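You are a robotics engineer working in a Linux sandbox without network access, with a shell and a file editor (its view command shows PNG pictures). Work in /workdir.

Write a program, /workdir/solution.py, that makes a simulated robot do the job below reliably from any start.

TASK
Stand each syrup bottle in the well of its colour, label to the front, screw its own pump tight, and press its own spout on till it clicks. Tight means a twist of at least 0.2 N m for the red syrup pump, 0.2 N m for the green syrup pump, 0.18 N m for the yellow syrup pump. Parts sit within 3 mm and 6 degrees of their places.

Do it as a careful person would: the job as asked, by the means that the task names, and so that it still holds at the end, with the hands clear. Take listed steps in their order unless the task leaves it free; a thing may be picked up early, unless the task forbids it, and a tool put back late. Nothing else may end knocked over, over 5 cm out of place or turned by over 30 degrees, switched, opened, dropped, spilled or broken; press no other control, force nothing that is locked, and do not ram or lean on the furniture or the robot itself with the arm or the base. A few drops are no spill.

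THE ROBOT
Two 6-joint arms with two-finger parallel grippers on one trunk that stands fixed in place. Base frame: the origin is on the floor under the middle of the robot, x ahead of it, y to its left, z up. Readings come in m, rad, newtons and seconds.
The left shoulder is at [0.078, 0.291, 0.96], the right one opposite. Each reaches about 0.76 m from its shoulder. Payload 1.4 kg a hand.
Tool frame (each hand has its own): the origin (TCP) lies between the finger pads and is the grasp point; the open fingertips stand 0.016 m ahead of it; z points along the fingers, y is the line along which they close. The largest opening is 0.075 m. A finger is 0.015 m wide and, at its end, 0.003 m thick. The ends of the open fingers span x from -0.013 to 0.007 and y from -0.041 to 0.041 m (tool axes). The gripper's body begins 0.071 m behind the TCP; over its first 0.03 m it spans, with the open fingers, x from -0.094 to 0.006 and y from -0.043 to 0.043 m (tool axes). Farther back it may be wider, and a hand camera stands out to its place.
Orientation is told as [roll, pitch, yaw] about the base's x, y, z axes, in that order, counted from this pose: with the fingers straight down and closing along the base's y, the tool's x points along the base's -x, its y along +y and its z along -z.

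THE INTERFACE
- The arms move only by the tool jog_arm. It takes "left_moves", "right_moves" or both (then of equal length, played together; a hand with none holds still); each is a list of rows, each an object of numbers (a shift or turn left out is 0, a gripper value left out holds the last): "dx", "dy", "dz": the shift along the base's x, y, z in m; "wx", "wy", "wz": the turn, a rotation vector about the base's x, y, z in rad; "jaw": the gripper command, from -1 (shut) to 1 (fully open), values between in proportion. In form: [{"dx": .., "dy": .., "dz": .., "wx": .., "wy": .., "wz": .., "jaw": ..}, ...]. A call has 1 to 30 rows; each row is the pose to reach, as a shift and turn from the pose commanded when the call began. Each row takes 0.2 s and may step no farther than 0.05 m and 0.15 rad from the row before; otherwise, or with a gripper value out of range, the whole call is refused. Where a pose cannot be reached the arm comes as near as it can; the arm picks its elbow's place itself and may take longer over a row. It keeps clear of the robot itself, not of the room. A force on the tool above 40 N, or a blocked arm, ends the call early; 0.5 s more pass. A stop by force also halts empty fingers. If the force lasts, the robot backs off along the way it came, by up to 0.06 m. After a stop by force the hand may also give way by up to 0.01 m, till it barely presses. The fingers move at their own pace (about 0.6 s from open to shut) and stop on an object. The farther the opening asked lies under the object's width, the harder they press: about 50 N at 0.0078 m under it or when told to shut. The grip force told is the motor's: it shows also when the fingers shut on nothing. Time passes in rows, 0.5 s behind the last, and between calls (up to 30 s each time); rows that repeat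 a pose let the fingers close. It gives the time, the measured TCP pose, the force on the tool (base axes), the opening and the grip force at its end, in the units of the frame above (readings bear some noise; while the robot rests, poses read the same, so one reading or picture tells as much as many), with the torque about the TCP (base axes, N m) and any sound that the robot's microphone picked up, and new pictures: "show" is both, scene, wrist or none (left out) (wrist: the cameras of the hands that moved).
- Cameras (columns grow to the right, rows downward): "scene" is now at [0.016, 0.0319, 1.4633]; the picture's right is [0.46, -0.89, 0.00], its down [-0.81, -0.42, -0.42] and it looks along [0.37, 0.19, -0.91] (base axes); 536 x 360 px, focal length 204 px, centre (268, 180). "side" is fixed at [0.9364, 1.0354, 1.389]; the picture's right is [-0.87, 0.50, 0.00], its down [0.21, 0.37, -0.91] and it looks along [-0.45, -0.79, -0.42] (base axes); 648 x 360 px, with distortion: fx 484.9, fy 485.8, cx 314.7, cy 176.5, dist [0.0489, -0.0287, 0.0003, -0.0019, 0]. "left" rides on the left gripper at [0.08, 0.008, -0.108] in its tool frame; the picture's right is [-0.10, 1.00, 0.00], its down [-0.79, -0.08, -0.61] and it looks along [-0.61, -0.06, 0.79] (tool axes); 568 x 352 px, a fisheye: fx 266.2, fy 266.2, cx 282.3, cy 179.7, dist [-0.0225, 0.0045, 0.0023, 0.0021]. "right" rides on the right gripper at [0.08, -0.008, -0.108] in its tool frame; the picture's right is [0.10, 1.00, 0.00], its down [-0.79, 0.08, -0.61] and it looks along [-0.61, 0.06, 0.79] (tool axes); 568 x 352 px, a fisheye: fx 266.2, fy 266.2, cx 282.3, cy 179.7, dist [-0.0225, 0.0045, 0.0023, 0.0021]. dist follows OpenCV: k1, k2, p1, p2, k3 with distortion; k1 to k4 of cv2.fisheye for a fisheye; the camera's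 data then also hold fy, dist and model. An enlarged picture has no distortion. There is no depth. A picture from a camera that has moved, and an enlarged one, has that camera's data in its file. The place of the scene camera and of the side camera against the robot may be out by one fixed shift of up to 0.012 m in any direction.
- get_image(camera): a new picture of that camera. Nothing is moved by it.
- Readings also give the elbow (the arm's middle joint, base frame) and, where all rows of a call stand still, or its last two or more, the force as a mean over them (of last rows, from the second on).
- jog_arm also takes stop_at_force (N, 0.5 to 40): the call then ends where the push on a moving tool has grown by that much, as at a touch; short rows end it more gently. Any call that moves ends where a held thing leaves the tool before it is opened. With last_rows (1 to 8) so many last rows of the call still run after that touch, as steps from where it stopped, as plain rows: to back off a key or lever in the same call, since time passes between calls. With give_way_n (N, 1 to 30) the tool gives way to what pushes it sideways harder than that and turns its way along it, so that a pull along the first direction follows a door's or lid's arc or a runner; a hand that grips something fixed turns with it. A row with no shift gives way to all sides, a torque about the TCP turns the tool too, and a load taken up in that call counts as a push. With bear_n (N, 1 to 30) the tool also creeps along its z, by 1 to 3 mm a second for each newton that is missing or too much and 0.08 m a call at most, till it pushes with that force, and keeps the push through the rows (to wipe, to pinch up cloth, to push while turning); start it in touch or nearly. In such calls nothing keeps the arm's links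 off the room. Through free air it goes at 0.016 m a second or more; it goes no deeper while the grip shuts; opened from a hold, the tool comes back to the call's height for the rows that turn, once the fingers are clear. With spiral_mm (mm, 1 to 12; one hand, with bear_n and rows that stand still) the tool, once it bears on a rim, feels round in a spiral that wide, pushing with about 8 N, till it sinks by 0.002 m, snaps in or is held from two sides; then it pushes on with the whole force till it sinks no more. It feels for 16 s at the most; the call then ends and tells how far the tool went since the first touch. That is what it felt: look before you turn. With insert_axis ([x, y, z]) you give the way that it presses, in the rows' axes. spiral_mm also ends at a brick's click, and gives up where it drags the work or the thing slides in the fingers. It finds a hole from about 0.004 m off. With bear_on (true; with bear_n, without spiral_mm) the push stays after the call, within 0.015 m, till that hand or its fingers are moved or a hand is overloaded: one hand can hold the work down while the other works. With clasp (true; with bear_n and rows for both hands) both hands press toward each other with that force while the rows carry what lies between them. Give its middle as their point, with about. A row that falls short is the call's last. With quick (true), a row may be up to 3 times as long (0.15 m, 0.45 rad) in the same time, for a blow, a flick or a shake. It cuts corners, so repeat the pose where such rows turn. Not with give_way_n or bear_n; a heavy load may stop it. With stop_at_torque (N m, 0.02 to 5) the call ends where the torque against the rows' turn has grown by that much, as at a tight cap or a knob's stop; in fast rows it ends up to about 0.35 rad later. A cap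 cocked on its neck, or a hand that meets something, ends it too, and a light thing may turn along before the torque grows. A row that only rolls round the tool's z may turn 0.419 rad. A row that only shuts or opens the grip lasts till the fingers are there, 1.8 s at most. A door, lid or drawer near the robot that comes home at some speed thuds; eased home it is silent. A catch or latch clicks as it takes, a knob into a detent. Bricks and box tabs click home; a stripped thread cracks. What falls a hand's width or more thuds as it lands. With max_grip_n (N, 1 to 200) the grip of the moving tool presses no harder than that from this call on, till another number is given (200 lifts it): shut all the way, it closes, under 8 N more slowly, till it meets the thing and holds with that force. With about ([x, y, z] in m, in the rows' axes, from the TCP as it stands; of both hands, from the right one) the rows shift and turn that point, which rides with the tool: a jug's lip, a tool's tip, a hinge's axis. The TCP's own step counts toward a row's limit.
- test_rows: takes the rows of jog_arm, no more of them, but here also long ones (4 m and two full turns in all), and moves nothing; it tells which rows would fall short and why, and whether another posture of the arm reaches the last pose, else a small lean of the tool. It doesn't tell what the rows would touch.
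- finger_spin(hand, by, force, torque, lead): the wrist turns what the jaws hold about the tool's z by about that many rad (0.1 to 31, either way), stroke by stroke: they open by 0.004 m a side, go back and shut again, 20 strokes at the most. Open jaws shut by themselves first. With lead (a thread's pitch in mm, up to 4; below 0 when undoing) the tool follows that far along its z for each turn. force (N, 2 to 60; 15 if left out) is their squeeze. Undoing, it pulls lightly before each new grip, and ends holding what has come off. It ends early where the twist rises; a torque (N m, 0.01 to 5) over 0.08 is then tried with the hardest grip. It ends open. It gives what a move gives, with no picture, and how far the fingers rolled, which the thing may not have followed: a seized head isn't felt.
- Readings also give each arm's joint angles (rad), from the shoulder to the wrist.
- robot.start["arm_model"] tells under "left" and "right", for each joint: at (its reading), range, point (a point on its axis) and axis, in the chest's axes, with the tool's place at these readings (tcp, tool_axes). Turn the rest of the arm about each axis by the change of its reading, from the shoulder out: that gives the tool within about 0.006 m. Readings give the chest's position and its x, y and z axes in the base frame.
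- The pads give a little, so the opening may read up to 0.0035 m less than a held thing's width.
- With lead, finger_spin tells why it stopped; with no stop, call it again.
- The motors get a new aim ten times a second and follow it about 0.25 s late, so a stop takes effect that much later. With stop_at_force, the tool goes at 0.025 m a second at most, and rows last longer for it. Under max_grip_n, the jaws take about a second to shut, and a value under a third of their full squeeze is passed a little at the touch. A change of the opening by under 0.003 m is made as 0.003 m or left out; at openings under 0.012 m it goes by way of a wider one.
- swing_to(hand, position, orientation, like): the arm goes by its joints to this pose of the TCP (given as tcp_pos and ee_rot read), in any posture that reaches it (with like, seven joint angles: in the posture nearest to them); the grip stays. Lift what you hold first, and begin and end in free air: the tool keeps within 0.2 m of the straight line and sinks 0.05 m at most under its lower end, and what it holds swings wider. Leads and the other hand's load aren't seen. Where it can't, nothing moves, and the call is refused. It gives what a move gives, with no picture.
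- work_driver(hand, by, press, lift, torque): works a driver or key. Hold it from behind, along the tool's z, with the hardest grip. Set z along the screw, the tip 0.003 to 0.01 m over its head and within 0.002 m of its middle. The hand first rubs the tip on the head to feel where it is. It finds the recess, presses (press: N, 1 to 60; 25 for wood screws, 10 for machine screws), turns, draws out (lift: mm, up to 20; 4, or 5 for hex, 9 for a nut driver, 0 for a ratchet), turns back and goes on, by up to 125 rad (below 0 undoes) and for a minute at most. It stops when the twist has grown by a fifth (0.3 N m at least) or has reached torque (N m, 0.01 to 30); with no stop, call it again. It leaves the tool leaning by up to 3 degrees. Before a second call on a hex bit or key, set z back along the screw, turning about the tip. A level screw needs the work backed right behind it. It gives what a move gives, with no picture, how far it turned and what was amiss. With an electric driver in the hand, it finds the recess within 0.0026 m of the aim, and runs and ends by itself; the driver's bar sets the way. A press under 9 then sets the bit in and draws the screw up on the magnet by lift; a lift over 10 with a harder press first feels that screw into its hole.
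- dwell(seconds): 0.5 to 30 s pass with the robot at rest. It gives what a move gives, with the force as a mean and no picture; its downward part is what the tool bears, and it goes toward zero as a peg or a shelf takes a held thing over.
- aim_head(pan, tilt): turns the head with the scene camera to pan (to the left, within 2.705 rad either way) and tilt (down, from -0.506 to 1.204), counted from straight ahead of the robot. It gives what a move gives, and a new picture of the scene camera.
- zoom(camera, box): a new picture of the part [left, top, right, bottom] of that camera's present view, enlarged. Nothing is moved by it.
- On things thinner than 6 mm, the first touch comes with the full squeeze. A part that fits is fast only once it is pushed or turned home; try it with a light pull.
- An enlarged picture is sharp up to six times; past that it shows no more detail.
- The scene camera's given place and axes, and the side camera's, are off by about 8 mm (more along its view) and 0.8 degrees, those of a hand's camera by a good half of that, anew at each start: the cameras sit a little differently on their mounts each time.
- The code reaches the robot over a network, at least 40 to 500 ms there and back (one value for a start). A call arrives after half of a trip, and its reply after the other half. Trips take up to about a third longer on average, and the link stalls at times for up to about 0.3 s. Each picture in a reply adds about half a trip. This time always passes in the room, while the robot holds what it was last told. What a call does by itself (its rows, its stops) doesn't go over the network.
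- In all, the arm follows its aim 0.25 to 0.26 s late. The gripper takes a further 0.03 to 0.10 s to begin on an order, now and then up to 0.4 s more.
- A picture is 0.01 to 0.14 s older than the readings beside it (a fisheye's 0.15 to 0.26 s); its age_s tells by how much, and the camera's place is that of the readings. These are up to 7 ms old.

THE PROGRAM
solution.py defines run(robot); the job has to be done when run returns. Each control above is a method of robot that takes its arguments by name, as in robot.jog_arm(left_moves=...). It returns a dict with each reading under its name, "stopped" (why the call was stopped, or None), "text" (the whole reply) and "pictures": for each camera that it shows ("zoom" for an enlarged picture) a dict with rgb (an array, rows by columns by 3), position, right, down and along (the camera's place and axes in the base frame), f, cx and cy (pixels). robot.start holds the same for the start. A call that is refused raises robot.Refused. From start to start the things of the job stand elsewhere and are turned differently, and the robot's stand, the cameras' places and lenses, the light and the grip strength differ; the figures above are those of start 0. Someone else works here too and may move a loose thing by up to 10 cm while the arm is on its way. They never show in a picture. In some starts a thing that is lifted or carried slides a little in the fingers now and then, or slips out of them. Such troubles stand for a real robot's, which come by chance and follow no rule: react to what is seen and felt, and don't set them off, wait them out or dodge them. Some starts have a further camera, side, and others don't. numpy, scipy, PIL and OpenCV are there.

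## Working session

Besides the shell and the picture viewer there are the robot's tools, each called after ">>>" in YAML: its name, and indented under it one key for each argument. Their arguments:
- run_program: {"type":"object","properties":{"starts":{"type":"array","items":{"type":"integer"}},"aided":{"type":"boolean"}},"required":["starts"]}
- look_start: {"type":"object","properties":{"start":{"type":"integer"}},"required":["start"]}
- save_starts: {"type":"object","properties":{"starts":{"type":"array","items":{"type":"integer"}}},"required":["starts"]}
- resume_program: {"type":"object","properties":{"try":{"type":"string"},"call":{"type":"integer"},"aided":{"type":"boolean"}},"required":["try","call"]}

Start 0 reads:
time_s: 0.0
left_tcp_pos: [0.2933, 0.1601, 0.9779]
left_ee_rot: [-0.011, -0.002, -0.009]
left_force: [-0.4, -0.1, -0.2]
left_ft_torque: [0.02, 0.01, 0.01]
left_grip_width: 0.075
left_gripper_force: 0.0
left_joint angles: [0.464, 0.141, 0.0, 1.682, 1.312, 1.562, 0.456]
left_elbow: [0.1108, 0.2741, 1.2211]
right_tcp_pos: [0.264, -0.4597, 0.9773]
right_ee_rot: [-0.005, 0.002, -0.009]
right_force: [0.3, -0.4, 0.1]
right_ft_torque: [0.02, 0.01, 0.04]
right_grip_width: 0.075
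right_gripper_force: 0.0
right_joint angles: [-0.571, 0.086, 0.0, 1.747, 1.307, 1.576, -0.56]
right_elbow: [0.0959, -0.3229, 1.223]
chest position: [-0.0, 0.0002, 0.96]
chest axes: [[1.0, 0.0, 0.0], [0.0, 1.0, 0.0], [0.0, 0.0, 1.0]]
head pan, tilt: [0.475, 1.14]
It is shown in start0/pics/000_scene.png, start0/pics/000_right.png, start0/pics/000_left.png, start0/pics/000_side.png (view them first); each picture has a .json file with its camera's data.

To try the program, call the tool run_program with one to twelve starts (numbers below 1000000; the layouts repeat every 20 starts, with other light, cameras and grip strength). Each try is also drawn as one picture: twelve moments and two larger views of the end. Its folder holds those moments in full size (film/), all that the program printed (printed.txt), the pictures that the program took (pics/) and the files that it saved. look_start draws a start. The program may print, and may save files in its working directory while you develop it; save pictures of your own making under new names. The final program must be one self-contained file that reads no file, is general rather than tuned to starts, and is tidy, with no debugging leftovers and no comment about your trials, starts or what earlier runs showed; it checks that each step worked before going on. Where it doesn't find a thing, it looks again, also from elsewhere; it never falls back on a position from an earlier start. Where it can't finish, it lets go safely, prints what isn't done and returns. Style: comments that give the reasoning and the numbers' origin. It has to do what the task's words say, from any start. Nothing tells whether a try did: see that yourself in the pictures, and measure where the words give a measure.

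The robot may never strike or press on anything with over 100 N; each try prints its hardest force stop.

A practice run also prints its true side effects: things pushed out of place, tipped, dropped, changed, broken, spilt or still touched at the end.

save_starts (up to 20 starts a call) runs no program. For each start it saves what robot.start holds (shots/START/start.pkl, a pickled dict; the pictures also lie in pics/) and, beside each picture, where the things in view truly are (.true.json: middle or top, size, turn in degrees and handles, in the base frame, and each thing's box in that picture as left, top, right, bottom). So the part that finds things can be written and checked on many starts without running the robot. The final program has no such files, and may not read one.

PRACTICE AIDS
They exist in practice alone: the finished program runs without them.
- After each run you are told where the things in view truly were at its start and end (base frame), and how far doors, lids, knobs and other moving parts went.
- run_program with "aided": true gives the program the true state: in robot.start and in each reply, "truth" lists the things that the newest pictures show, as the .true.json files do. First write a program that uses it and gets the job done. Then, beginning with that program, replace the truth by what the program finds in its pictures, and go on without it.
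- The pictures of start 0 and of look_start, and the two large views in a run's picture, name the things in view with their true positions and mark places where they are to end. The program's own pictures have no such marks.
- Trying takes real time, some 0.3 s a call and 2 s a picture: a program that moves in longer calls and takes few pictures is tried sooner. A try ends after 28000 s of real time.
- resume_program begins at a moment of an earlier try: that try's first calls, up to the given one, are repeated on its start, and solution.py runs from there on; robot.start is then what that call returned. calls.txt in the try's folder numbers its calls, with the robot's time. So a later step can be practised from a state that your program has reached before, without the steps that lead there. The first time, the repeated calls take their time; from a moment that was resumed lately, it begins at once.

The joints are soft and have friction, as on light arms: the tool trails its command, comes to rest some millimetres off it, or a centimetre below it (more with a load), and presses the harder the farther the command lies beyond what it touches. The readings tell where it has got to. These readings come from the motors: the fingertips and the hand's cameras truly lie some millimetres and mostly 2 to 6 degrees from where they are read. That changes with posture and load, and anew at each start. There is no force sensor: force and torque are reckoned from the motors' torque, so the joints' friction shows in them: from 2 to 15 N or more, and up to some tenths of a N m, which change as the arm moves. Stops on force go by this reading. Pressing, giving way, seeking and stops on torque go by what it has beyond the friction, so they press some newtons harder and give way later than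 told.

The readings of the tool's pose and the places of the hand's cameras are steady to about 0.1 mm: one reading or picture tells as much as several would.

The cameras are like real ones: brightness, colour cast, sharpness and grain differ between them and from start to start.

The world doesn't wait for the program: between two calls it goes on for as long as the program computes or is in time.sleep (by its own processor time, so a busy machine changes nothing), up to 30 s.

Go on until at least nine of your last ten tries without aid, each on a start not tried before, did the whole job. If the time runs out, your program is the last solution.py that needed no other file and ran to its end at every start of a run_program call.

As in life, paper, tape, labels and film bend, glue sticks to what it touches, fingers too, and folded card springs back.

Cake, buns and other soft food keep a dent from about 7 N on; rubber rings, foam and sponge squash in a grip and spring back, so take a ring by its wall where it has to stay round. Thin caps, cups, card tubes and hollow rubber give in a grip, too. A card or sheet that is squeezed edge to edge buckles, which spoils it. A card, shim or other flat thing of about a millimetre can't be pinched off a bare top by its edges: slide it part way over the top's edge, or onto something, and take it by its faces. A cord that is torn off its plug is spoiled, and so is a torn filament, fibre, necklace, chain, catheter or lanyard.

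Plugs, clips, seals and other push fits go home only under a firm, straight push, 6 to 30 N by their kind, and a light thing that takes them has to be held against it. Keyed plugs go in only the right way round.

```bash
cd /workdir; ls -laR . | head -50; cat start0/pics/*.json; nproc; free -g; python3 -c "import cv2, scipy, numpy; print(cv2.__version__, scipy.__version__, numpy.__version__)"
```

```text
.:
total 16
drwxr-xr-x  4 agent agent 4096 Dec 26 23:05 .
drwxr-xr-x 22 root  root  4096 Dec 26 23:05 ..
drwxr-xr-x  2 agent agent 4096 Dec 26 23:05 pics
drwxr-xr-x  3 agent agent 4096 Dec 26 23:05 start0

./pics:
total 8
drwxr-xr-x 2 agent agent 4096 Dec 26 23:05 .
drwxr-xr-x 4 agent agent 4096 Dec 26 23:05 ..

./start0:
total 12
drwxr-xr-x 3 agent agent 4096 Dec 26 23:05 .
drwxr-xr-x 4 agent agent 4096 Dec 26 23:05 ..
drwxr-xr-x 2 agent agent 4096 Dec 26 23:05 pics

./start0/pics:
total 1296
drwxr-xr-x 2 agent agent   4096 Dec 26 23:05 .
drwxr-xr-x 3 agent agent   4096 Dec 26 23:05 ..
-rw-r--r-- 1 agent agent    274 Jan  1  1970 000_left.json
-rw-r--r-- 1 agent agent 314593 Jan  1  1970 000_left.png
-rw-r--r-- 1 agent agent    275 Jan  1  1970 000_right.json
-rw-r--r-- 1 agent agent 292903 Jan  1  1970 000_right.png
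-rw-r--r-- 1 agent agent    196 Jan  1  1970 000_scene.json
-rw-r--r-- 1 agent agent 319452 Jan  1  1970 000_scene.png
-rw-r--r-- 1 agent agent    272 Jan  1  1970 000_side.json
-rw-r--r-- 1 agent agent 371819 Jan  1  1970 000_side.png
{"position": [0.213, 0.1708, 1.085], "right": [0.1066, 0.9943, -0.0118], "down": [0.7848, -0.0768, 0.6151], "along": [0.6106, -0.0748, -0.7884], "f": 266.2, "cx": 282.3, "cy": 179.7, "fy": 266.2, "dist": [-0.0225, 0.0045, 0.0023, 0.0021], "model": "fisheye", "age_s": 0.196}{"position": [0.1832, -0.4661, 1.086], "right": [-0.0881, 0.9961, -0.0063], "down": [0.7884, 0.0736, 0.6109], "along": [0.6089, 0.0488, -0.7917], "f": 266.2, "cx": 282.3, "cy": 179.7, "fy": 266.2, "dist": [-0.0225, 0.0045, 0.0023, 0.0021], "model": "fisheye", "age_s": 0.171}{"position": [0.016, 0.0319, 1.4633], "right": [0.4575, -0.8892, 0.0], "down": [-0.8079, -0.4157, -0.4177], "along": [0.3714, 0.1911, -0.9086], "f": 204.0, "cx": 268.0, "cy": 180.0, "age_s": 0.13}{"position": [0.9364, 1.0354, 1.389], "right": [-0.868, 0.4966, 0.0], "down": [0.2099, 0.3669, -0.9063], "along": [-0.45, -0.7867, -0.4227], "f": 484.9, "cx": 314.7, "cy": 176.5, "fy": 485.8, "dist": [0.0489, -0.0287, 0.0003, -0.0019, 0], "model": "radial", "age_s": 0.11}2
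               total        used        free      shared  buff/cache   available
Mem:               3           0           3           0           0           3
Swap:              0           0           0
4.12.0 1.16.1 2.3.5
```

View /workdir/start0/pics/000_scene.png

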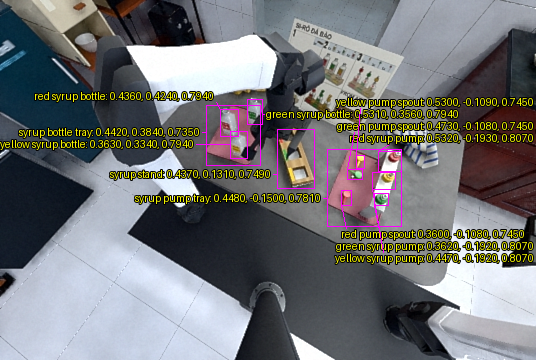

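View /workdir/start0/pics/000_right.png

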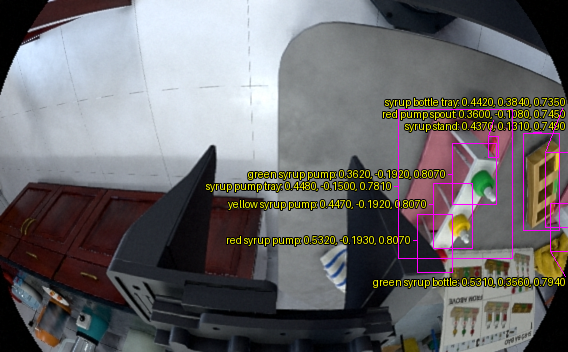

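View /workdir/start0/pics/000_left.png

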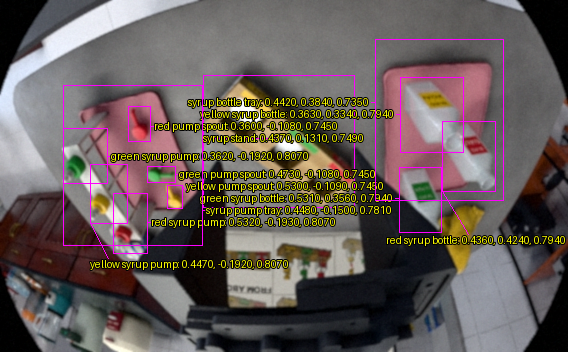

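View /workdir/start0/pics/000_side.png

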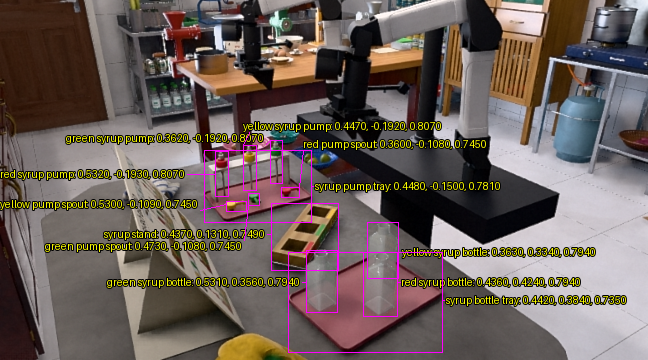

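>>> save_starts:
  starts: [0,1,2,3,4,5,6,7,8,9,10,11,12,13,14,15,16,17,18,19]

```text
shots/0: start.pkl, pics/000_scene.true.json, pics/000_right.true.json, pics/000_left.true.json, pics/000_side.true.json
shots/1: start.pkl, pics/000_scene.true.json, pics/000_right.true.json, pics/000_left.true.json, pics/000_side.true.json
shots/2: start.pkl, pics/000_scene.true.json, pics/000_right.true.json, pics/000_left.true.json, pics/000_side.true.json
shots/3: start.pkl, pics/000_scene.true.json, pics/000_right.true.json, pics/000_left.true.json, pics/000_side.true.json
shots/4: start.pkl, pics/000_scene.true.json, pics/000_right.true.json, pics/000_left.true.json, pics/000_side.true.json
shots/5: start.pkl, pics/000_scene.true.json, pics/000_right.true.json, pics/000_left.true.json, pics/000_side.true.json
shots/6: start.pkl, pics/000_scene.true.json, pics/000_right.true.json, pics/000_left.true.json, pics/000_side.true.json
shots/7: start.pkl, pics/000_scene.true.json, pics/000_right.true.json, pics/000_left.true.json, pics/000_side.true.json
shots/8: start.pkl, pics/000_scene.true.json, pics/000_right.true.json, pics/000_left.true.json, pics/000_side.true.json
shots/9: start.pkl, pics/000_scene.true.json, pics/000_right.true.json, pics/000_left.true.json, pics/000_side.true.json
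shots/10: start.pkl, pics/000_scene.true.json, pics/000_right.true.json, pics/000_left.true.json, pics/000_side.true.json
shots/11: start.pkl, pics/000_scene.true.json, pics/000_right.true.json, pics/000_left.true.json, pics/000_side.true.json
shots/12: start.pkl, pics/000_scene.true.json, pics/000_right.true.json, pics/000_left.true.json, pics/000_side.true.json
shots/13: start.pkl, pics/000_scene.true.json, pics/000_right.true.json, pics/000_left.true.json, pics/000_side.true.json
shots/14: start.pkl, pics/000_scene.true.json, pics/000_right.true.json, pics/000_left.true.json, pics/000_side.true.json
shots/15: start.pkl, pics/000_scene.true.json, pics/000_right.true.json, pics/000_left.true.json, pics/000_side.true.json
shots/16: start.pkl, pics/000_scene.true.json, pics/000_right.true.json, pics/000_left.true.json, pics/000_side.true.json
shots/17: start.pkl, pics/000_scene.true.json, pics/000_right.true.json, pics/000_left.true.json, pics/000_side.true.json
shots/18: start.pkl, pics/000_scene.true.json, pics/000_right.true.json, pics/000_left.true.json, pics/000_side.true.json
shots/19: start.pkl, pics/000_scene.true.json, pics/000_right.true.json, pics/000_left.true.json, pics/000_side.true.json
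```

>>> look_start:
  start: 1

```text
time_s: 0.0
left_tcp_pos: [0.2996, 0.147, 0.9781]
left_ee_rot: [-0.009, -0.002, -0.009]
left_force: [-0.1, -0.1, 0.6]
left_ft_torque: [-0.02, 0.01, -0.01]
left_grip_width: 0.0749
left_gripper_force: 0.0
left_joint angles: [0.492, 0.185, 0.0, 1.63, 1.321, 1.564, 0.483]
left_elbow: [0.1212, 0.2682, 1.2189]
right_tcp_pos: [0.2718, -0.4437, 0.9986]
right_ee_rot: [-0.007, 0.004, -0.01]
right_force: [-0.1, 0.2, 0.0]
right_ft_torque: [0.04, 0.0, 0.0]
right_grip_width: 0.0749
right_gripper_force: 0.2
right_joint angles: [-0.51, 0.082, 0.0, 1.667, 1.393, 1.578, -0.499]
right_elbow: [0.0969, -0.3199, 1.223]
chest position: [0.0001, -0.0, 0.96]
chest axes: [[1.0, 0.0, 0.0], [0.0, 1.0, 0.0], [0.0, 0.0, 1.0]]
head pan, tilt: [0.36, 1.031]
pictures: runs/002_start1/pics/000_scene.png, runs/002_start1/pics/000_right.png, runs/002_start1/pics/000_left.png, runs/002_start1/pics/000_side.png
```

```bash
cd /workdir; ls -R shots/0 runs; cat shots/0/pics/000_scene.true.json; echo; python3 -c "
import pickle
s=pickle.load(open('shots/0/start.pkl','rb'))
for k,v in s.items():
    if k=='pictures':
        for c,p in v.items(): print(c,{a:(b if a!='rgb' else b.shape) for a,b in p.items()})
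    else: print(k,v)
"
```

```text
runs:
002_start1

runs/002_start1:
pics

runs/002_start1/pics:
000_left.json
000_left.png
000_right.json
000_right.png
000_scene.json
000_scene.png
000_side.json
000_side.png

shots/0:
pics
start.pkl

shots/0/pics:
000_left.json
000_left.png
000_left.true.json
000_right.json
000_right.png
000_right.true.json
000_scene.json
000_scene.png
000_scene.true.json
000_side.json
000_side.png
000_side.true.json
{"time_s": 0.0, "things": [{"name": "syrup stand", "centre": [0.437, 0.131, 0.749], "size": [0.25, 0.084, 0.037], "yaw": -140.0, "tilt": 0, "foot_top_z": [0.73, 0.767], "box": [277, 129, 314, 188]}, {"name": "red syrup bottle", "centre": [0.436, 0.424, 0.794], "size": [0.048, 0.048, 0.12], "yaw": -83.0, "tilt": 0, "foot_top_z": [0.734, 0.854], "box": [220, 109, 238, 136]}, {"name": "green syrup bottle", "centre": [0.531, 0.356, 0.794], "size": [0.048, 0.048, 0.12], "yaw": -83.0, "tilt": 0, "foot_top_z": [0.734, 0.854], "box": [247, 99, 262, 124]}, {"name": "yellow syrup bottle", "centre": [0.363, 0.334, 0.794], "size": [0.048, 0.048, 0.12], "yaw": -83.0, "tilt": 0, "foot_top_z": [0.734, 0.854], "box": [230, 131, 247, 158]}, {"name": "red syrup pump", "centre": [0.532, -0.193, 0.807], "size": [0.034, 0.034, 0.139], "yaw": -90.0, "tilt": 0, "foot_top_z": [0.738, 0.877], "box": [378, 151, 401, 171]}, {"name": "red pump spout", "centre": [0.36, -0.108, 0.745], "size": [0.028, 0.057, 0.022], "yaw": -90.0, "tilt": 0, "foot_top_z": [0.734, 0.755], "box": [341, 190, 351, 205]}, {"name": "green syrup pump", "centre": [0.362, -0.192, 0.807], "size": [0.034, 0.034, 0.139], "yaw": -90.0, "tilt": 0, "foot_top_z": [0.738, 0.877], "box": [374, 193, 388, 205]}, {"name": "green pump spout", "centre": [0.473, -0.108, 0.745], "size": [0.028, 0.057, 0.022],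 "yaw": 173.0, "tilt": 0, "foot_top_z": [0.734, 0.755], "box": [347, 169, 362, 179]}, {"name": "yellow syrup pump", "centre": [0.447, -0.192, 0.807], "size": [0.034, 0.034, 0.139], "yaw": -90.0, "tilt": 0, "foot_top_z": [0.738, 0.877], "box": [372, 172, 395, 189]}, {"name": "yellow pump spout", "centre": [0.53, -0.109, 0.745], "size": [0.028, 0.057, 0.022], "yaw": -90.0, "tilt": 0, "foot_top_z": [0.734, 0.755], "box": [356, 155, 364, 168]}, {"name": "syrup bottle tray", "centre": [0.442, 0.384, 0.735], "size": [0.19, 0.27, 0.011], "yaw": -83.0, "tilt": 0, "foot_top_z": [0.73, 0.741], "box": [206, 105, 260, 165]}, {"name": "syrup pump tray", "centre": [0.448, -0.15, 0.781], "size": [0.19, 0.27, 0.103], "yaw": -90.0, "tilt": 0, "foot_top_z": [0.73, 0.833], "box": [327, 149, 401, 226]}]}
stopped None
text time_s: 0.0
left_tcp_pos: [0.2933, 0.1601, 0.9779]
left_ee_rot: [-0.011, -0.002, -0.009]
left_force: [-0.4, -0.1, -0.2]
left_ft_torque: [0.02, 0.01, 0.01]
left_grip_width: 0.075
left_gripper_force: 0.0
left_joint angles: [0.464, 0.141, 0.0, 1.682, 1.312, 1.562, 0.456]
left_elbow: [0.1108, 0.2741, 1.2211]
right_tcp_pos: [0.264, -0.4597, 0.9773]
right_ee_rot: [-0.005, 0.002, -0.009]
right_force: [0.3, -0.4, 0.1]
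right_ft_torque: [0.02, 0.01, 0.04]
right_grip_width: 0.075
right_gripper_force: 0.0
right_joint angles: [-0.571, 0.086, 0.0, 1.747, 1.307, 1.576, -0.56]
right_elbow: [0.0959, -0.3229, 1.223]
chest position: [-0.0, 0.0002, 0.96]
chest axes: [[1.0, 0.0, 0.0], [0.0, 1.0, 0.0], [0.0, 0.0, 1.0]]
head pan, tilt: [0.475, 1.14]
time_s 0.0
left_tcp_pos [0.2933, 0.1601, 0.9779]
left_ee_rot [-0.011, -0.002, -0.009]
left_force [-0.4, -0.1, -0.2]
left_ft_torque [0.02, 0.01, 0.01]
left_grip_width 0.075
left_gripper_force 0.0
left_joint angles [0.464, 0.141, 0.0, 1.682, 1.312, 1.562, 0.456]
left_elbow [0.1108, 0.2741, 1.2211]
right_tcp_pos [0.264, -0.4597, 0.9773]
right_ee_rot [-0.005, 0.002, -0.009]
right_force [0.3, -0.4, 0.1]
right_ft_torque [0.02, 0.01, 0.04]
right_grip_width 0.075
right_gripper_force 0.0
right_joint angles [-0.571, 0.086, 0.0, 1.747, 1.307, 1.576, -0.56]
right_elbow [0.0959, -0.3229, 1.223]
chest position [-0.0, 0.0002, 0.96]
chest axes [[1.0, 0.0, 0.0], [0.0, 1.0, 0.0], [0.0, 0.0, 1.0]]
head pan, tilt [0.475, 1.14]
scene {'position': array([0.016 , 0.0319, 1.4633]), 'right': array([ 0.4575, -0.8892,  0.    ]), 'down': array([-0.8079, -0.4157, -0.4177]), 'along': array([ 0.3714,  0.1911, -0.9086]), 'f': 204.0, 'cx': 268.0, 'cy': 180.0, 'age_s': 0.13, 'rgb': (360, 536, 3)}
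right {'position': array([ 0.1832, -0.4661,  1.086 ]), 'right': array([-0.0881,  0.9961, -0.0063]), 'down': array([0.7884, 0.0736, 0.6109]), 'along': array([ 0.6089,  0.0488, -0.7917]), 'f': 266.2, 'cx': 282.3, 'cy': 179.7, 'fy': 266.2, 'dist': array([-0.0225,  0.0045,  0.0023,  0.0021]), 'model': 'fisheye', 'age_s': 0.171, 'rgb': (352, 568, 3)}
left {'position': array([0.213 , 0.1708, 1.085 ]), 'right': array([ 0.1066,  0.9943, -0.0118]), 'down': array([ 0.7848, -0.0768,  0.6151]), 'along': array([ 0.6106, -0.0748, -0.7884]), 'f': 266.2, 'cx': 282.3, 'cy': 179.7, 'fy': 266.2, 'dist': array([-0.0225,  0.0045,  0.0023,  0.0021]), 'model': 'fisheye', 'age_s': 0.196, 'rgb': (352, 568, 3)}
side {'position': array([0.9364, 1.0354, 1.389 ]), 'right': array([-0.868 ,  0.4966,  0.    ]), 'down': array([ 0.2099,  0.3669, -0.9063]), 'along': array([-0.45  , -0.7867, -0.4227]), 'f': 484.9, 'cx': 314.7, 'cy': 176.5, 'fy': 485.8, 'dist': array([ 0.0489, -0.0287,  0.0003, -0.0019,  0.    ]), 'model': 'radial', 'age_s': 0.11, 'rgb': (360, 648, 3)}
arm_model {'left': {'at': [0.46391, 0.1405, 0.0, 1.68285, 1.31249, 1.56155, 0.45501], 'range': [[-2.58309, 3.01942], [-1.53589, 2.05949], [0.0, 0.0], [0.03491, 3.05433], [-1.53589, 1.53589], [0.03491, 3.10669], [-2.05949, 2.05949]], 'point': [[0.06, 0.3, -0.0409], [0.0779, 0.291, 0.0], [0.0779, 0.291, 0.0], [0.111, 0.2745, 0.2614], [0.3365, 0.1616, 0.2583], [0.3722, 0.1438, 0.1845], [0.3369, 0.1611, 0.149]], 'axis': [[0.0, 0.0, -1.0], [0.4475, 0.8943, 0.0], [0.0, 0.0, 0.0], [0.4475, 0.8943, 0.0], [0.4475, 0.8943, 0.0], [0.8943, -0.4474, 0.0057], [-0.001, 0.0108, 0.9999]], 'slides': [False, False, False, False, False, False, False], 'tcp': [0.2931, 0.1601, 0.0179], 'tool_axes': [[-1.0, 0.0089, -0.0011], [0.0089, 0.9999, -0.0108], [0.001, -0.0108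, -0.9999]]}, 'right': {'at': [-0.5702, 0.08587, 0.0, 1.7469, 1.30795, 1.57638, -0.5606], 'range': [[-2.58309, 3.01942], [-1.53589, 2.05949], [0.0, 0.0], [0.03491, 3.05433], [-1.53589, 1.53589], [0.03491, 3.10669], [-2.05949, 2.05949]], 'point': [[0.06, -0.3, -0.0409], [0.0768, -0.3108, 0.0], [0.0768, -0.3108, 0.0], [0.0959, -0.323, 0.263], [0.3082, -0.4591, 0.2575], [0.3415, -0.4805, 0.1836], [0.3082, -0.4594, 0.1482]], 'axis': [[0.0, 0.0, 1.0], [0.5398, 0.8418, 0.0], [0.0, 0.0, 0.0], [0.5398, 0.8418, 0.0], [0.5398, 0.8418, 0.0], [-0.8418, 0.5398, -0.0009], [-0.0023, -0.0052, -1.0]], 'slides': [False, False, False, False, False, False, False], 'tcp': [0.2639, -0.4596, 0.0173], 'tool_axes': [[-1.0, 0.0095, 0.0022], [0.0095, 0.9999, -0.0052], [-0.0023, -0.0052, -1.0]]}}
```

```bash
cd /workdir; mkdir -p dev tmp; cat > dev/summ.py <<'E'
import pickle,json,glob,sys
import numpy as np
for s in range(20):
    st=pickle.load(open(f'shots/{s}/start.pkl','rb'))
    th={}
    for f in glob.glob(f'shots/{s}/pics/*.true.json'):
        for t in json.load(open(f))['things']: th[t['name']]=t
    print('== start',s,'cams',list(st['pictures']),'head',st['head pan, tilt'],'chest',st['chest position'],'L',st['left_tcp_pos'],'R',st['right_tcp_pos'], 'scene f',st['pictures']['scene']['f'],st['pictures']['scene']['rgb'].shape,st['pictures']['left']['f'],st['pictures']['left']['rgb'].shape)
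    for n in sorted(th):
        t=th[n]; print('   %-22s'%n,t['centre'],t['size'],t['yaw'],t['tilt'],t['foot_top_z'], {k:v for k,v in t.items() if k not in('name','centre','size','yaw','tilt','foot_top_z','box')} or '')
E
python3 dev/summ.py > tmp/summ.txt; head -80 tmp/summ.txt; grep == tmp/summ.txt
```

```text
== start 0 cams ['scene', 'right', 'left', 'side'] head [0.475, 1.14] chest [-0.0, 0.0002, 0.96] L [0.2933, 0.1601, 0.9779] R [0.264, -0.4597, 0.9773] scene f 204.0 (360, 536, 3) 266.2 (352, 568, 3)
   green pump spout       [0.473, -0.108, 0.745] [0.028, 0.057, 0.022] 173.0 0 [0.734, 0.755] 
   green syrup bottle     [0.531, 0.356, 0.794] [0.048, 0.048, 0.12] -83.0 0 [0.734, 0.854] 
   green syrup pump       [0.362, -0.192, 0.807] [0.034, 0.034, 0.139] -90.0 0 [0.738, 0.877] 
   red pump spout         [0.36, -0.108, 0.745] [0.028, 0.057, 0.022] -90.0 0 [0.734, 0.755] 
   red syrup bottle       [0.436, 0.424, 0.794] [0.048, 0.048, 0.12] -83.0 0 [0.734, 0.854] 
   red syrup pump         [0.532, -0.193, 0.807] [0.034, 0.034, 0.139] -90.0 0 [0.738, 0.877] 
   syrup bottle tray      [0.442, 0.384, 0.735] [0.19, 0.27, 0.011] -83.0 0 [0.73, 0.741] 
   syrup pump tray        [0.448, -0.15, 0.781] [0.19, 0.27, 0.103] -90.0 0 [0.73, 0.833] 
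   syrup stand            [0.437, 0.131, 0.749] [0.25, 0.084, 0.037] -140.0 0 [0.73, 0.767] 
   yellow pump spout      [0.53, -0.109, 0.745] [0.028, 0.057, 0.022] -90.0 0 [0.734, 0.755] 
   yellow syrup bottle    [0.363, 0.334, 0.794] [0.048, 0.048, 0.12] -83.0 0 [0.734, 0.854] 
   yellow syrup pump      [0.447, -0.192, 0.807] [0.034, 0.034, 0.139] -90.0 0 [0.738, 0.877] 
== start 1 cams ['scene', 'right', 'left', 'side'] head [0.36, 1.031] chest [0.0001, -0.0, 0.96] L [0.2996, 0.147, 0.9781] R [0.2718, -0.4437, 0.9986] scene f 266.5 (360, 536, 3) 266.2 (352, 568, 3)
   green pump spout       [0.427, -0.053, 0.745] [0.028, 0.057, 0.022] -87.0 0 [0.734, 0.755] 
   green syrup bottle     [0.532, 0.387, 0.794] [0.048, 0.048, 0.12] -77.0 0 [0.734, 0.854] 
   green syrup pump       [0.349, -0.141, 0.807] [0.034, 0.034, 0.139] -87.0 0 [0.738, 0.877] 
   red pump spout         [0.342, -0.058, 0.745] [0.028, 0.057, 0.022] -87.0 0 [0.734, 0.755] 
   red syrup bottle       [0.431, 0.446, 0.794] [0.048, 0.048, 0.12] -77.0 0 [0.734, 0.854] 
   red syrup pump         [0.518, -0.133, 0.807] [0.034, 0.034, 0.139] -87.0 0 [0.738, 0.877] 
   syrup bottle tray      [0.44, 0.407, 0.735] [0.19, 0.27, 0.011] -77.0 0 [0.73, 0.741] 
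   syrup pump tray        [0.431, -0.095, 0.781] [0.19, 0.27, 0.103] -87.0 0 [0.73, 0.833] 
   syrup stand            [0.419, 0.119, 0.749] [0.25, 0.084, 0.037] 162.0 0 [0.73, 0.767] 
   yellow pump spout      [0.512, -0.049, 0.745] [0.028, 0.057, 0.022] -87.0 0 [0.734, 0.755] 
   yellow syrup bottle    [0.366, 0.349, 0.794] [0.048, 0.048, 0.12] -77.0 0 [0.734, 0.854] 
   yellow syrup pump      [0.433, -0.137, 0.807] [0.034, 0.034, 0.139] -87.0 0 [0.738, 0.877] 
== start 2 cams ['scene', 'right', 'left', 'side'] head [0.278, 0.963] chest [-0.0, -0.0, 0.9601] L [0.2747, 0.4402, 0.9987] R [0.2457, -0.4794, 0.9771] scene f 252.9 (360, 536, 3) 266.2 (352, 568, 3)
   green pump spout       [0.474, -0.145, 0.745] [0.028, 0.057, 0.022] -86.0 0 [0.734, 0.755] 
   green syrup bottle     [0.547, 0.274, 0.794] [0.048, 0.048, 0.12] -101.0 0 [0.734, 0.854] 
   green syrup pump       [0.398, -0.236, 0.807] [0.034, 0.034, 0.139] -86.0 0 [0.738, 0.877] 
   red pump spout         [0.389, -0.152, 0.745] [0.028, 0.057, 0.022] -86.0 0 [0.734, 0.755] 
   red syrup bottle       [0.478, 0.369, 0.794] [0.048, 0.048, 0.12] -101.0 0 [0.734, 0.854] 
   red syrup pump         [0.568, -0.222, 0.807] [0.034, 0.034, 0.139] -86.0 0 [0.738, 0.877] 
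   syrup bottle tray      [0.471, 0.329, 0.735] [0.19, 0.27, 0.011] -101.0 0 [0.73, 0.741] 
   syrup pump tray        [0.48, -0.187, 0.781] [0.19, 0.27, 0.103] -86.0 0 [0.73, 0.833] 
   syrup stand            [0.493, 0.066, 0.749] [0.25, 0.084, 0.037] -119.0 0 [0.73, 0.767] 
   yellow pump spout      [0.559, -0.139, 0.745] [0.028, 0.057, 0.022] -86.0 0 [0.734, 0.755] 
   yellow syrup bottle    [0.38, 0.306, 0.794] [0.048, 0.048, 0.12] -101.0 0 [0.734, 0.854] 
   yellow syrup pump      [0.483, -0.229, 0.807] [0.034, 0.034, 0.139] -86.0 0 [0.738, 0.877] 
== start 3 cams ['scene', 'right', 'left', 'side'] head [-0.04, 0.993] chest [-0.0, 0.0001, 0.96] L [0.2626, 0.0746, 1.0169] R [0.2307, -0.492, 1.014] scene f 212.7 (360, 536, 3) 266.2 (352, 568, 3)
   green pump spout       [0.515, -0.196, 0.745] [0.028, 0.057, 0.022] -77.0 0 [0.734, 0.755] 
   green syrup bottle     [0.582, 0.244, 0.794] [0.048, 0.048, 0.12] -87.0 0 [0.734, 0.854] 
   green syrup pump       [0.417, -0.257, 0.807] [0.034, 0.034, 0.139] -94.0 0 [0.738, 0.877] 
   red pump spout         [0.42, -0.173, 0.745] [0.028, 0.057, 0.022] -94.0 0 [0.734, 0.755] 
   red syrup bottle       [0.493, 0.319, 0.794] [0.048, 0.048, 0.12] -87.0 0 [0.734, 0.854] 
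   red syrup pump         [0.587, -0.269, 0.807] [0.034, 0.034, 0.139] -94.0 0 [0.738, 0.877] 
   syrup bottle tray      [0.495, 0.279, 0.735] [0.19, 0.27, 0.011] -87.0 0 [0.73, 0.741] 
   syrup stand            [0.48, 0.014, 0.749] [0.25, 0.084, 0.037] -139.0 0 [0.73, 0.767] 
   yellow pump spout      [0.59, -0.185, 0.745] [0.028, 0.057, 0.022] -94.0 0 [0.734, 0.755] 
   yellow syrup bottle    [0.412, 0.235, 0.794] [0.048, 0.048, 0.12] -87.0 0 [0.734, 0.854] 
   yellow syrup pump      [0.502, -0.263, 0.807] [0.034, 0.034, 0.139] -94.0 0 [0.738, 0.877] 
== start 4 cams ['scene', 'right', 'left', 'side'] head [0.031, 0.956] chest [-0.0, -0.0, 0.9599] L [0.3175, 0.1015, 0.9784] R [0.2589, -0.4616, 0.9991] scene f 209.2 (360, 536, 3) 266.2 (352, 568, 3)
   green pump spout       [0.482, -0.093, 0.745] [0.028, 0.057, 0.022] -90.0 0 [0.734, 0.755] 
   green syrup bottle     [0.558, 0.32, 0.794] [0.048, 0.048, 0.12] -86.0 0 [0.734, 0.854] 
   green syrup pump       [0.4, -0.177, 0.807] [0.034, 0.034, 0.139] -90.0 0 [0.738, 0.877] 
   red pump spout         [0.397, -0.093, 0.745] [0.028, 0.057, 0.022] -90.0 0 [0.734, 0.755] 
   red syrup bottle       [0.468, 0.394, 0.794] [0.048, 0.048, 0.12] -86.0 0 [0.734, 0.854] 
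   red syrup pump         [0.57, -0.177, 0.807] [0.034, 0.034, 0.139] -90.0 0 [0.738, 0.877] 
   syrup bottle tray      [0.47, 0.354, 0.735] [0.19, 0.27, 0.011] -86.0 0 [0.73, 0.741] 
   syrup pump tray        [0.485, -0.135, 0.781] [0.19, 0.27, 0.103] -90.0 0 [0.73, 0.833] 
   syrup stand            [0.518, 0.104, 0.749] [0.25, 0.084, 0.037] -93.0 0 [0.73, 0.767] 
   yellow pump spout      [0.567, -0.093, 0.745] [0.028, 0.057, 0.022] -90.0 0 [0.734, 0.755] 
   yellow syrup bottle    [0.388, 0.308, 0.794] [0.048, 0.048, 0.12] -86.0 0 [0.734, 0.854] 
   yellow syrup pump      [0.485, -0.177, 0.807] [0.034, 0.034, 0.139] -90.0 0 [0.738, 0.877] 
== start 5 cams ['scene', 'right', 'left', 'side'] head [0.188, 1.04] chest [-0.0, -0.0, 0.9601] L [0.2739, 0.438, 0.9758] R [0.2427, -0.4819, 0.9767] scene f 235.8 (360, 536, 3) 266.2 (352, 568, 3)
   green pump spout       [0.546, -0.147, 0.745] [0.028, 0.057, 0.022] 170.0 0 [0.734, 0.755] 
   green syrup bottle     [0.587, 0.254, 0.794] [0.048, 0.048, 0.12] -93.0 0 [0.734, 0.854] 
   green syrup pump       [0.452, -0.228, 0.807] [0.034, 0.034, 0.139] -89.0 0 [0.738, 0.877] 
   red pump spout         [0.448, -0.144, 0.745] [0.028, 0.057, 0.022] -89.0 0 [0.734, 0.755] 
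   red syrup bottle       [0.506, 0.338, 0.794] [0.048, 0.048, 0.12] -93.0 0 [0.734, 0.854] 
   red syrup pump         [0.622, -0.225, 0.807] [0.034, 0.034, 0.139] -89.0 0 [0.738, 0.877] 
   syrup bottle tray      [0.504, 0.298, 0.735] [0.19, 0.27, 0.011] -93.0 0 [0.73, 0.741] 
   syrup stand            [0.504, 0.044, 0.749] [0.25, 0.084, 0.037] -138.0 0 [0.73, 0.767] 
   yellow pump spout      [0.618, -0.141, 0.745] [0.028, 0.057, 0.022] -89.0 0 [0.734, 0.755] 
   yellow syrup bottle    [0.417, 0.262, 0.794] [0.048, 0.048, 0.12] -93.0 0 [0.734, 0.854] 
   yellow syrup pump      [0.537, -0.226, 0.807] [0.034, 0.034, 0.139] -89.0 0 [0.738, 0.877] 
== start 6 cams ['scene', 'right', 'left', 'side'] head [0.281, 1.016] chest [0.0001, 0.0, 0.9603] L [0.3167, 0.1043, 0.9784] R [0.2429, -0.4791, 0.9784] scene f 216.5 (360, 536, 3) 266.2 (352, 568, 3)
   green pump spout       [0.482, -0.15, 0.745] [0.028, 0.057, 0.022] -86.0 0 [0.734, 0.755] 
   green syrup bottle     [0.563, 0.288, 0.794] [0.048, 0.048, 0.12] -88.0 0 [0.734, 0.854] 
   green syrup pump       [0.405, -0.239, 0.807] [0.034, 0.034, 0.139] -86.0 0 [0.738, 0.877] 
== start 0 cams ['scene', 'right', 'left', 'side'] head [0.475, 1.14] chest [-0.0, 0.0002, 0.96] L [0.2933, 0.1601, 0.9779] R [0.264, -0.4597, 0.9773] scene f 204.0 (360, 536, 3) 266.2 (352, 568, 3)
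== start 1 cams ['scene', 'right', 'left', 'side'] head [0.36, 1.031] chest [0.0001, -0.0, 0.96] L [0.2996, 0.147, 0.9781] R [0.2718, -0.4437, 0.9986] scene f 266.5 (360, 536, 3) 266.2 (352, 568, 3)
== start 2 cams ['scene', 'right', 'left', 'side'] head [0.278, 0.963] chest [-0.0, -0.0, 0.9601] L [0.2747, 0.4402, 0.9987] R [0.2457, -0.4794, 0.9771] scene f 252.9 (360, 536, 3) 266.2 (352, 568, 3)
== start 3 cams ['scene', 'right', 'left', 'side'] head [-0.04, 0.993] chest [-0.0, 0.0001, 0.96] L [0.2626, 0.0746, 1.0169] R [0.2307, -0.492, 1.014] scene f 212.7 (360, 536, 3) 266.2 (352, 568, 3)
== start 4 cams ['scene', 'right', 'left', 'side'] head [0.031, 0.956] chest [-0.0, -0.0, 0.9599] L [0.3175, 0.1015, 0.9784] R [0.2589, -0.4616, 0.9991] scene f 209.2 (360, 536, 3) 266.2 (352, 568, 3)
== start 5 cams ['scene', 'right', 'left', 'side'] head [0.188, 1.04] chest [-0.0, -0.0, 0.9601] L [0.2739, 0.438, 0.9758] R [0.2427, -0.4819, 0.9767] scene f 235.8 (360, 536, 3) 266.2 (352, 568, 3)
== start 6 cams ['scene', 'right', 'left', 'side'] head [0.281, 1.016] chest [0.0001, 0.0, 0.9603] L [0.3167, 0.1043, 0.9784] R [0.2429, -0.4791, 0.9784] scene f 216.5 (360, 536, 3) 266.2 (352, 568, 3)
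== start 7 cams ['scene', 'right', 'left', 'side'] head [0.195, 0.915] chest [0.0, 0.0, 0.96] L [0.2577, 0.4623, 1.0069] R [0.2608, -0.4599, 0.9778] scene f 243.6 (360, 536, 3) 266.2 (352, 568, 3)
== start 8 cams ['scene', 'right', 'left', 'side'] head [0.026, 0.949] chest [0.0001, 0.0, 0.9602] L [0.2714, 0.4457, 1.0066] R [0.2487, -0.4768, 0.9769] scene f 215.7 (360, 536, 3) 266.2 (352, 568, 3)
== start 9 cams ['scene', 'right', 'left', 'side'] head [0.29, 0.988] chest [0.0002, 0.0, 0.9601] L [0.2921, 0.1614, 0.978] R [0.262, -0.4591, 0.9768] scene f 272.9 (360, 536, 3) 266.2 (352, 568, 3)
== start 10 cams ['scene', 'right', 'left', 'side'] head [0.318, 0.972] chest [0.0001, -0.0001, 0.96] L [0.2802, 0.1848, 1.0239] R [0.2762, -0.4362, 1.0002] scene f 215.9 (360, 536, 3) 266.2 (352, 568, 3)
== start 11 cams ['scene', 'right', 'left', 'side'] head [0.206, 1.075] chest [-0.0001, 0.0002, 0.9599] L [0.2986, 0.153, 0.9779] R [0.2633, -0.4546, 0.9773] scene f 253.9 (360, 536, 3) 266.2 (352, 568, 3)
== start 12 cams ['scene', 'right', 'left', 'side'] head [0.349, 1.021] chest [0.0001, -0.0001, 0.9599] L [0.3394, 0.2034, 0.9781] R [0.3123, -0.1177, 0.9784] scene f 211.7 (360, 536, 3) 266.2 (352, 568, 3)
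== start 13 cams ['scene', 'right', 'left', 'side'] head [0.07, 1.018] chest [0.0001, 0.0001, 0.9601] L [0.3107, 0.122, 0.978] R [0.2426, -0.4781, 0.9765] scene f 231.1 (360, 536, 3) 266.2 (352, 568, 3)
== start 14 cams ['scene', 'right', 'left', 'side'] head [0.101, 1.051] chest [0.0, 0.0002, 0.9599] L [0.3565, 0.2416, 0.9779] R [0.2776, -0.4363, 1.004] scene f 213.3 (360, 536, 3) 266.2 (352, 568, 3)
== start 15 cams ['scene', 'right', 'left', 'side'] head [0.152, 1.028] chest [-0.0, 0.0, 0.9599] L [0.3086, 0.1332, 0.9776] R [0.3407, -0.2032, 0.9778] scene f 227.1 (360, 536, 3) 266.2 (352, 568, 3)
== start 16 cams ['scene', 'right', 'left', 'side'] head [0.319, 0.988] chest [-0.0001, 0.0, 0.96] L [0.2766, 0.4363, 0.9981] R [0.24, -0.4828, 0.9767] scene f 220.3 (360, 536, 3) 266.2 (352, 568, 3)
== start 17 cams ['scene', 'right', 'left', 'side'] head [0.019, 1.04] chest [-0.0001, 0.0001, 0.96] L [0.2671, 0.4462, 0.9747] R [0.2507, -0.4743, 0.9776] scene f 243.1 (360, 536, 3) 266.2 (352, 568, 3)
== start 18 cams ['scene', 'right', 'left', 'side'] head [0.14, 0.993] chest [0.0001, -0.0, 0.9599] L [0.273, 0.4432, 0.9773] R [0.3367, -0.209, 0.9778] scene f 263.3 (360, 536, 3) 266.2 (352, 568, 3)
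== start 19 cams ['scene', 'right', 'left', 'side'] head [0.176, 1.044] chest [-0.0, -0.0002, 0.9598] L [0.273, 0.4385, 1.0144] R [0.2417, -0.4791, 0.9766] scene f 207.9 (360, 536, 3) 266.2 (352, 568, 3)
```

```bash
cd /workdir; python3 -c "
from PIL import Image
for b in range(2):
  W=Image.new('RGB',(536*3,360*4))
  for i in range(10):
    W.paste(Image.open(f'shots/{b*10+i}/pics/000_scene.png'),((i%3)*536,(i//3)*360))
  W.save(f'tmp/scenes{b}.png')
"
```

```text
(no output)
```

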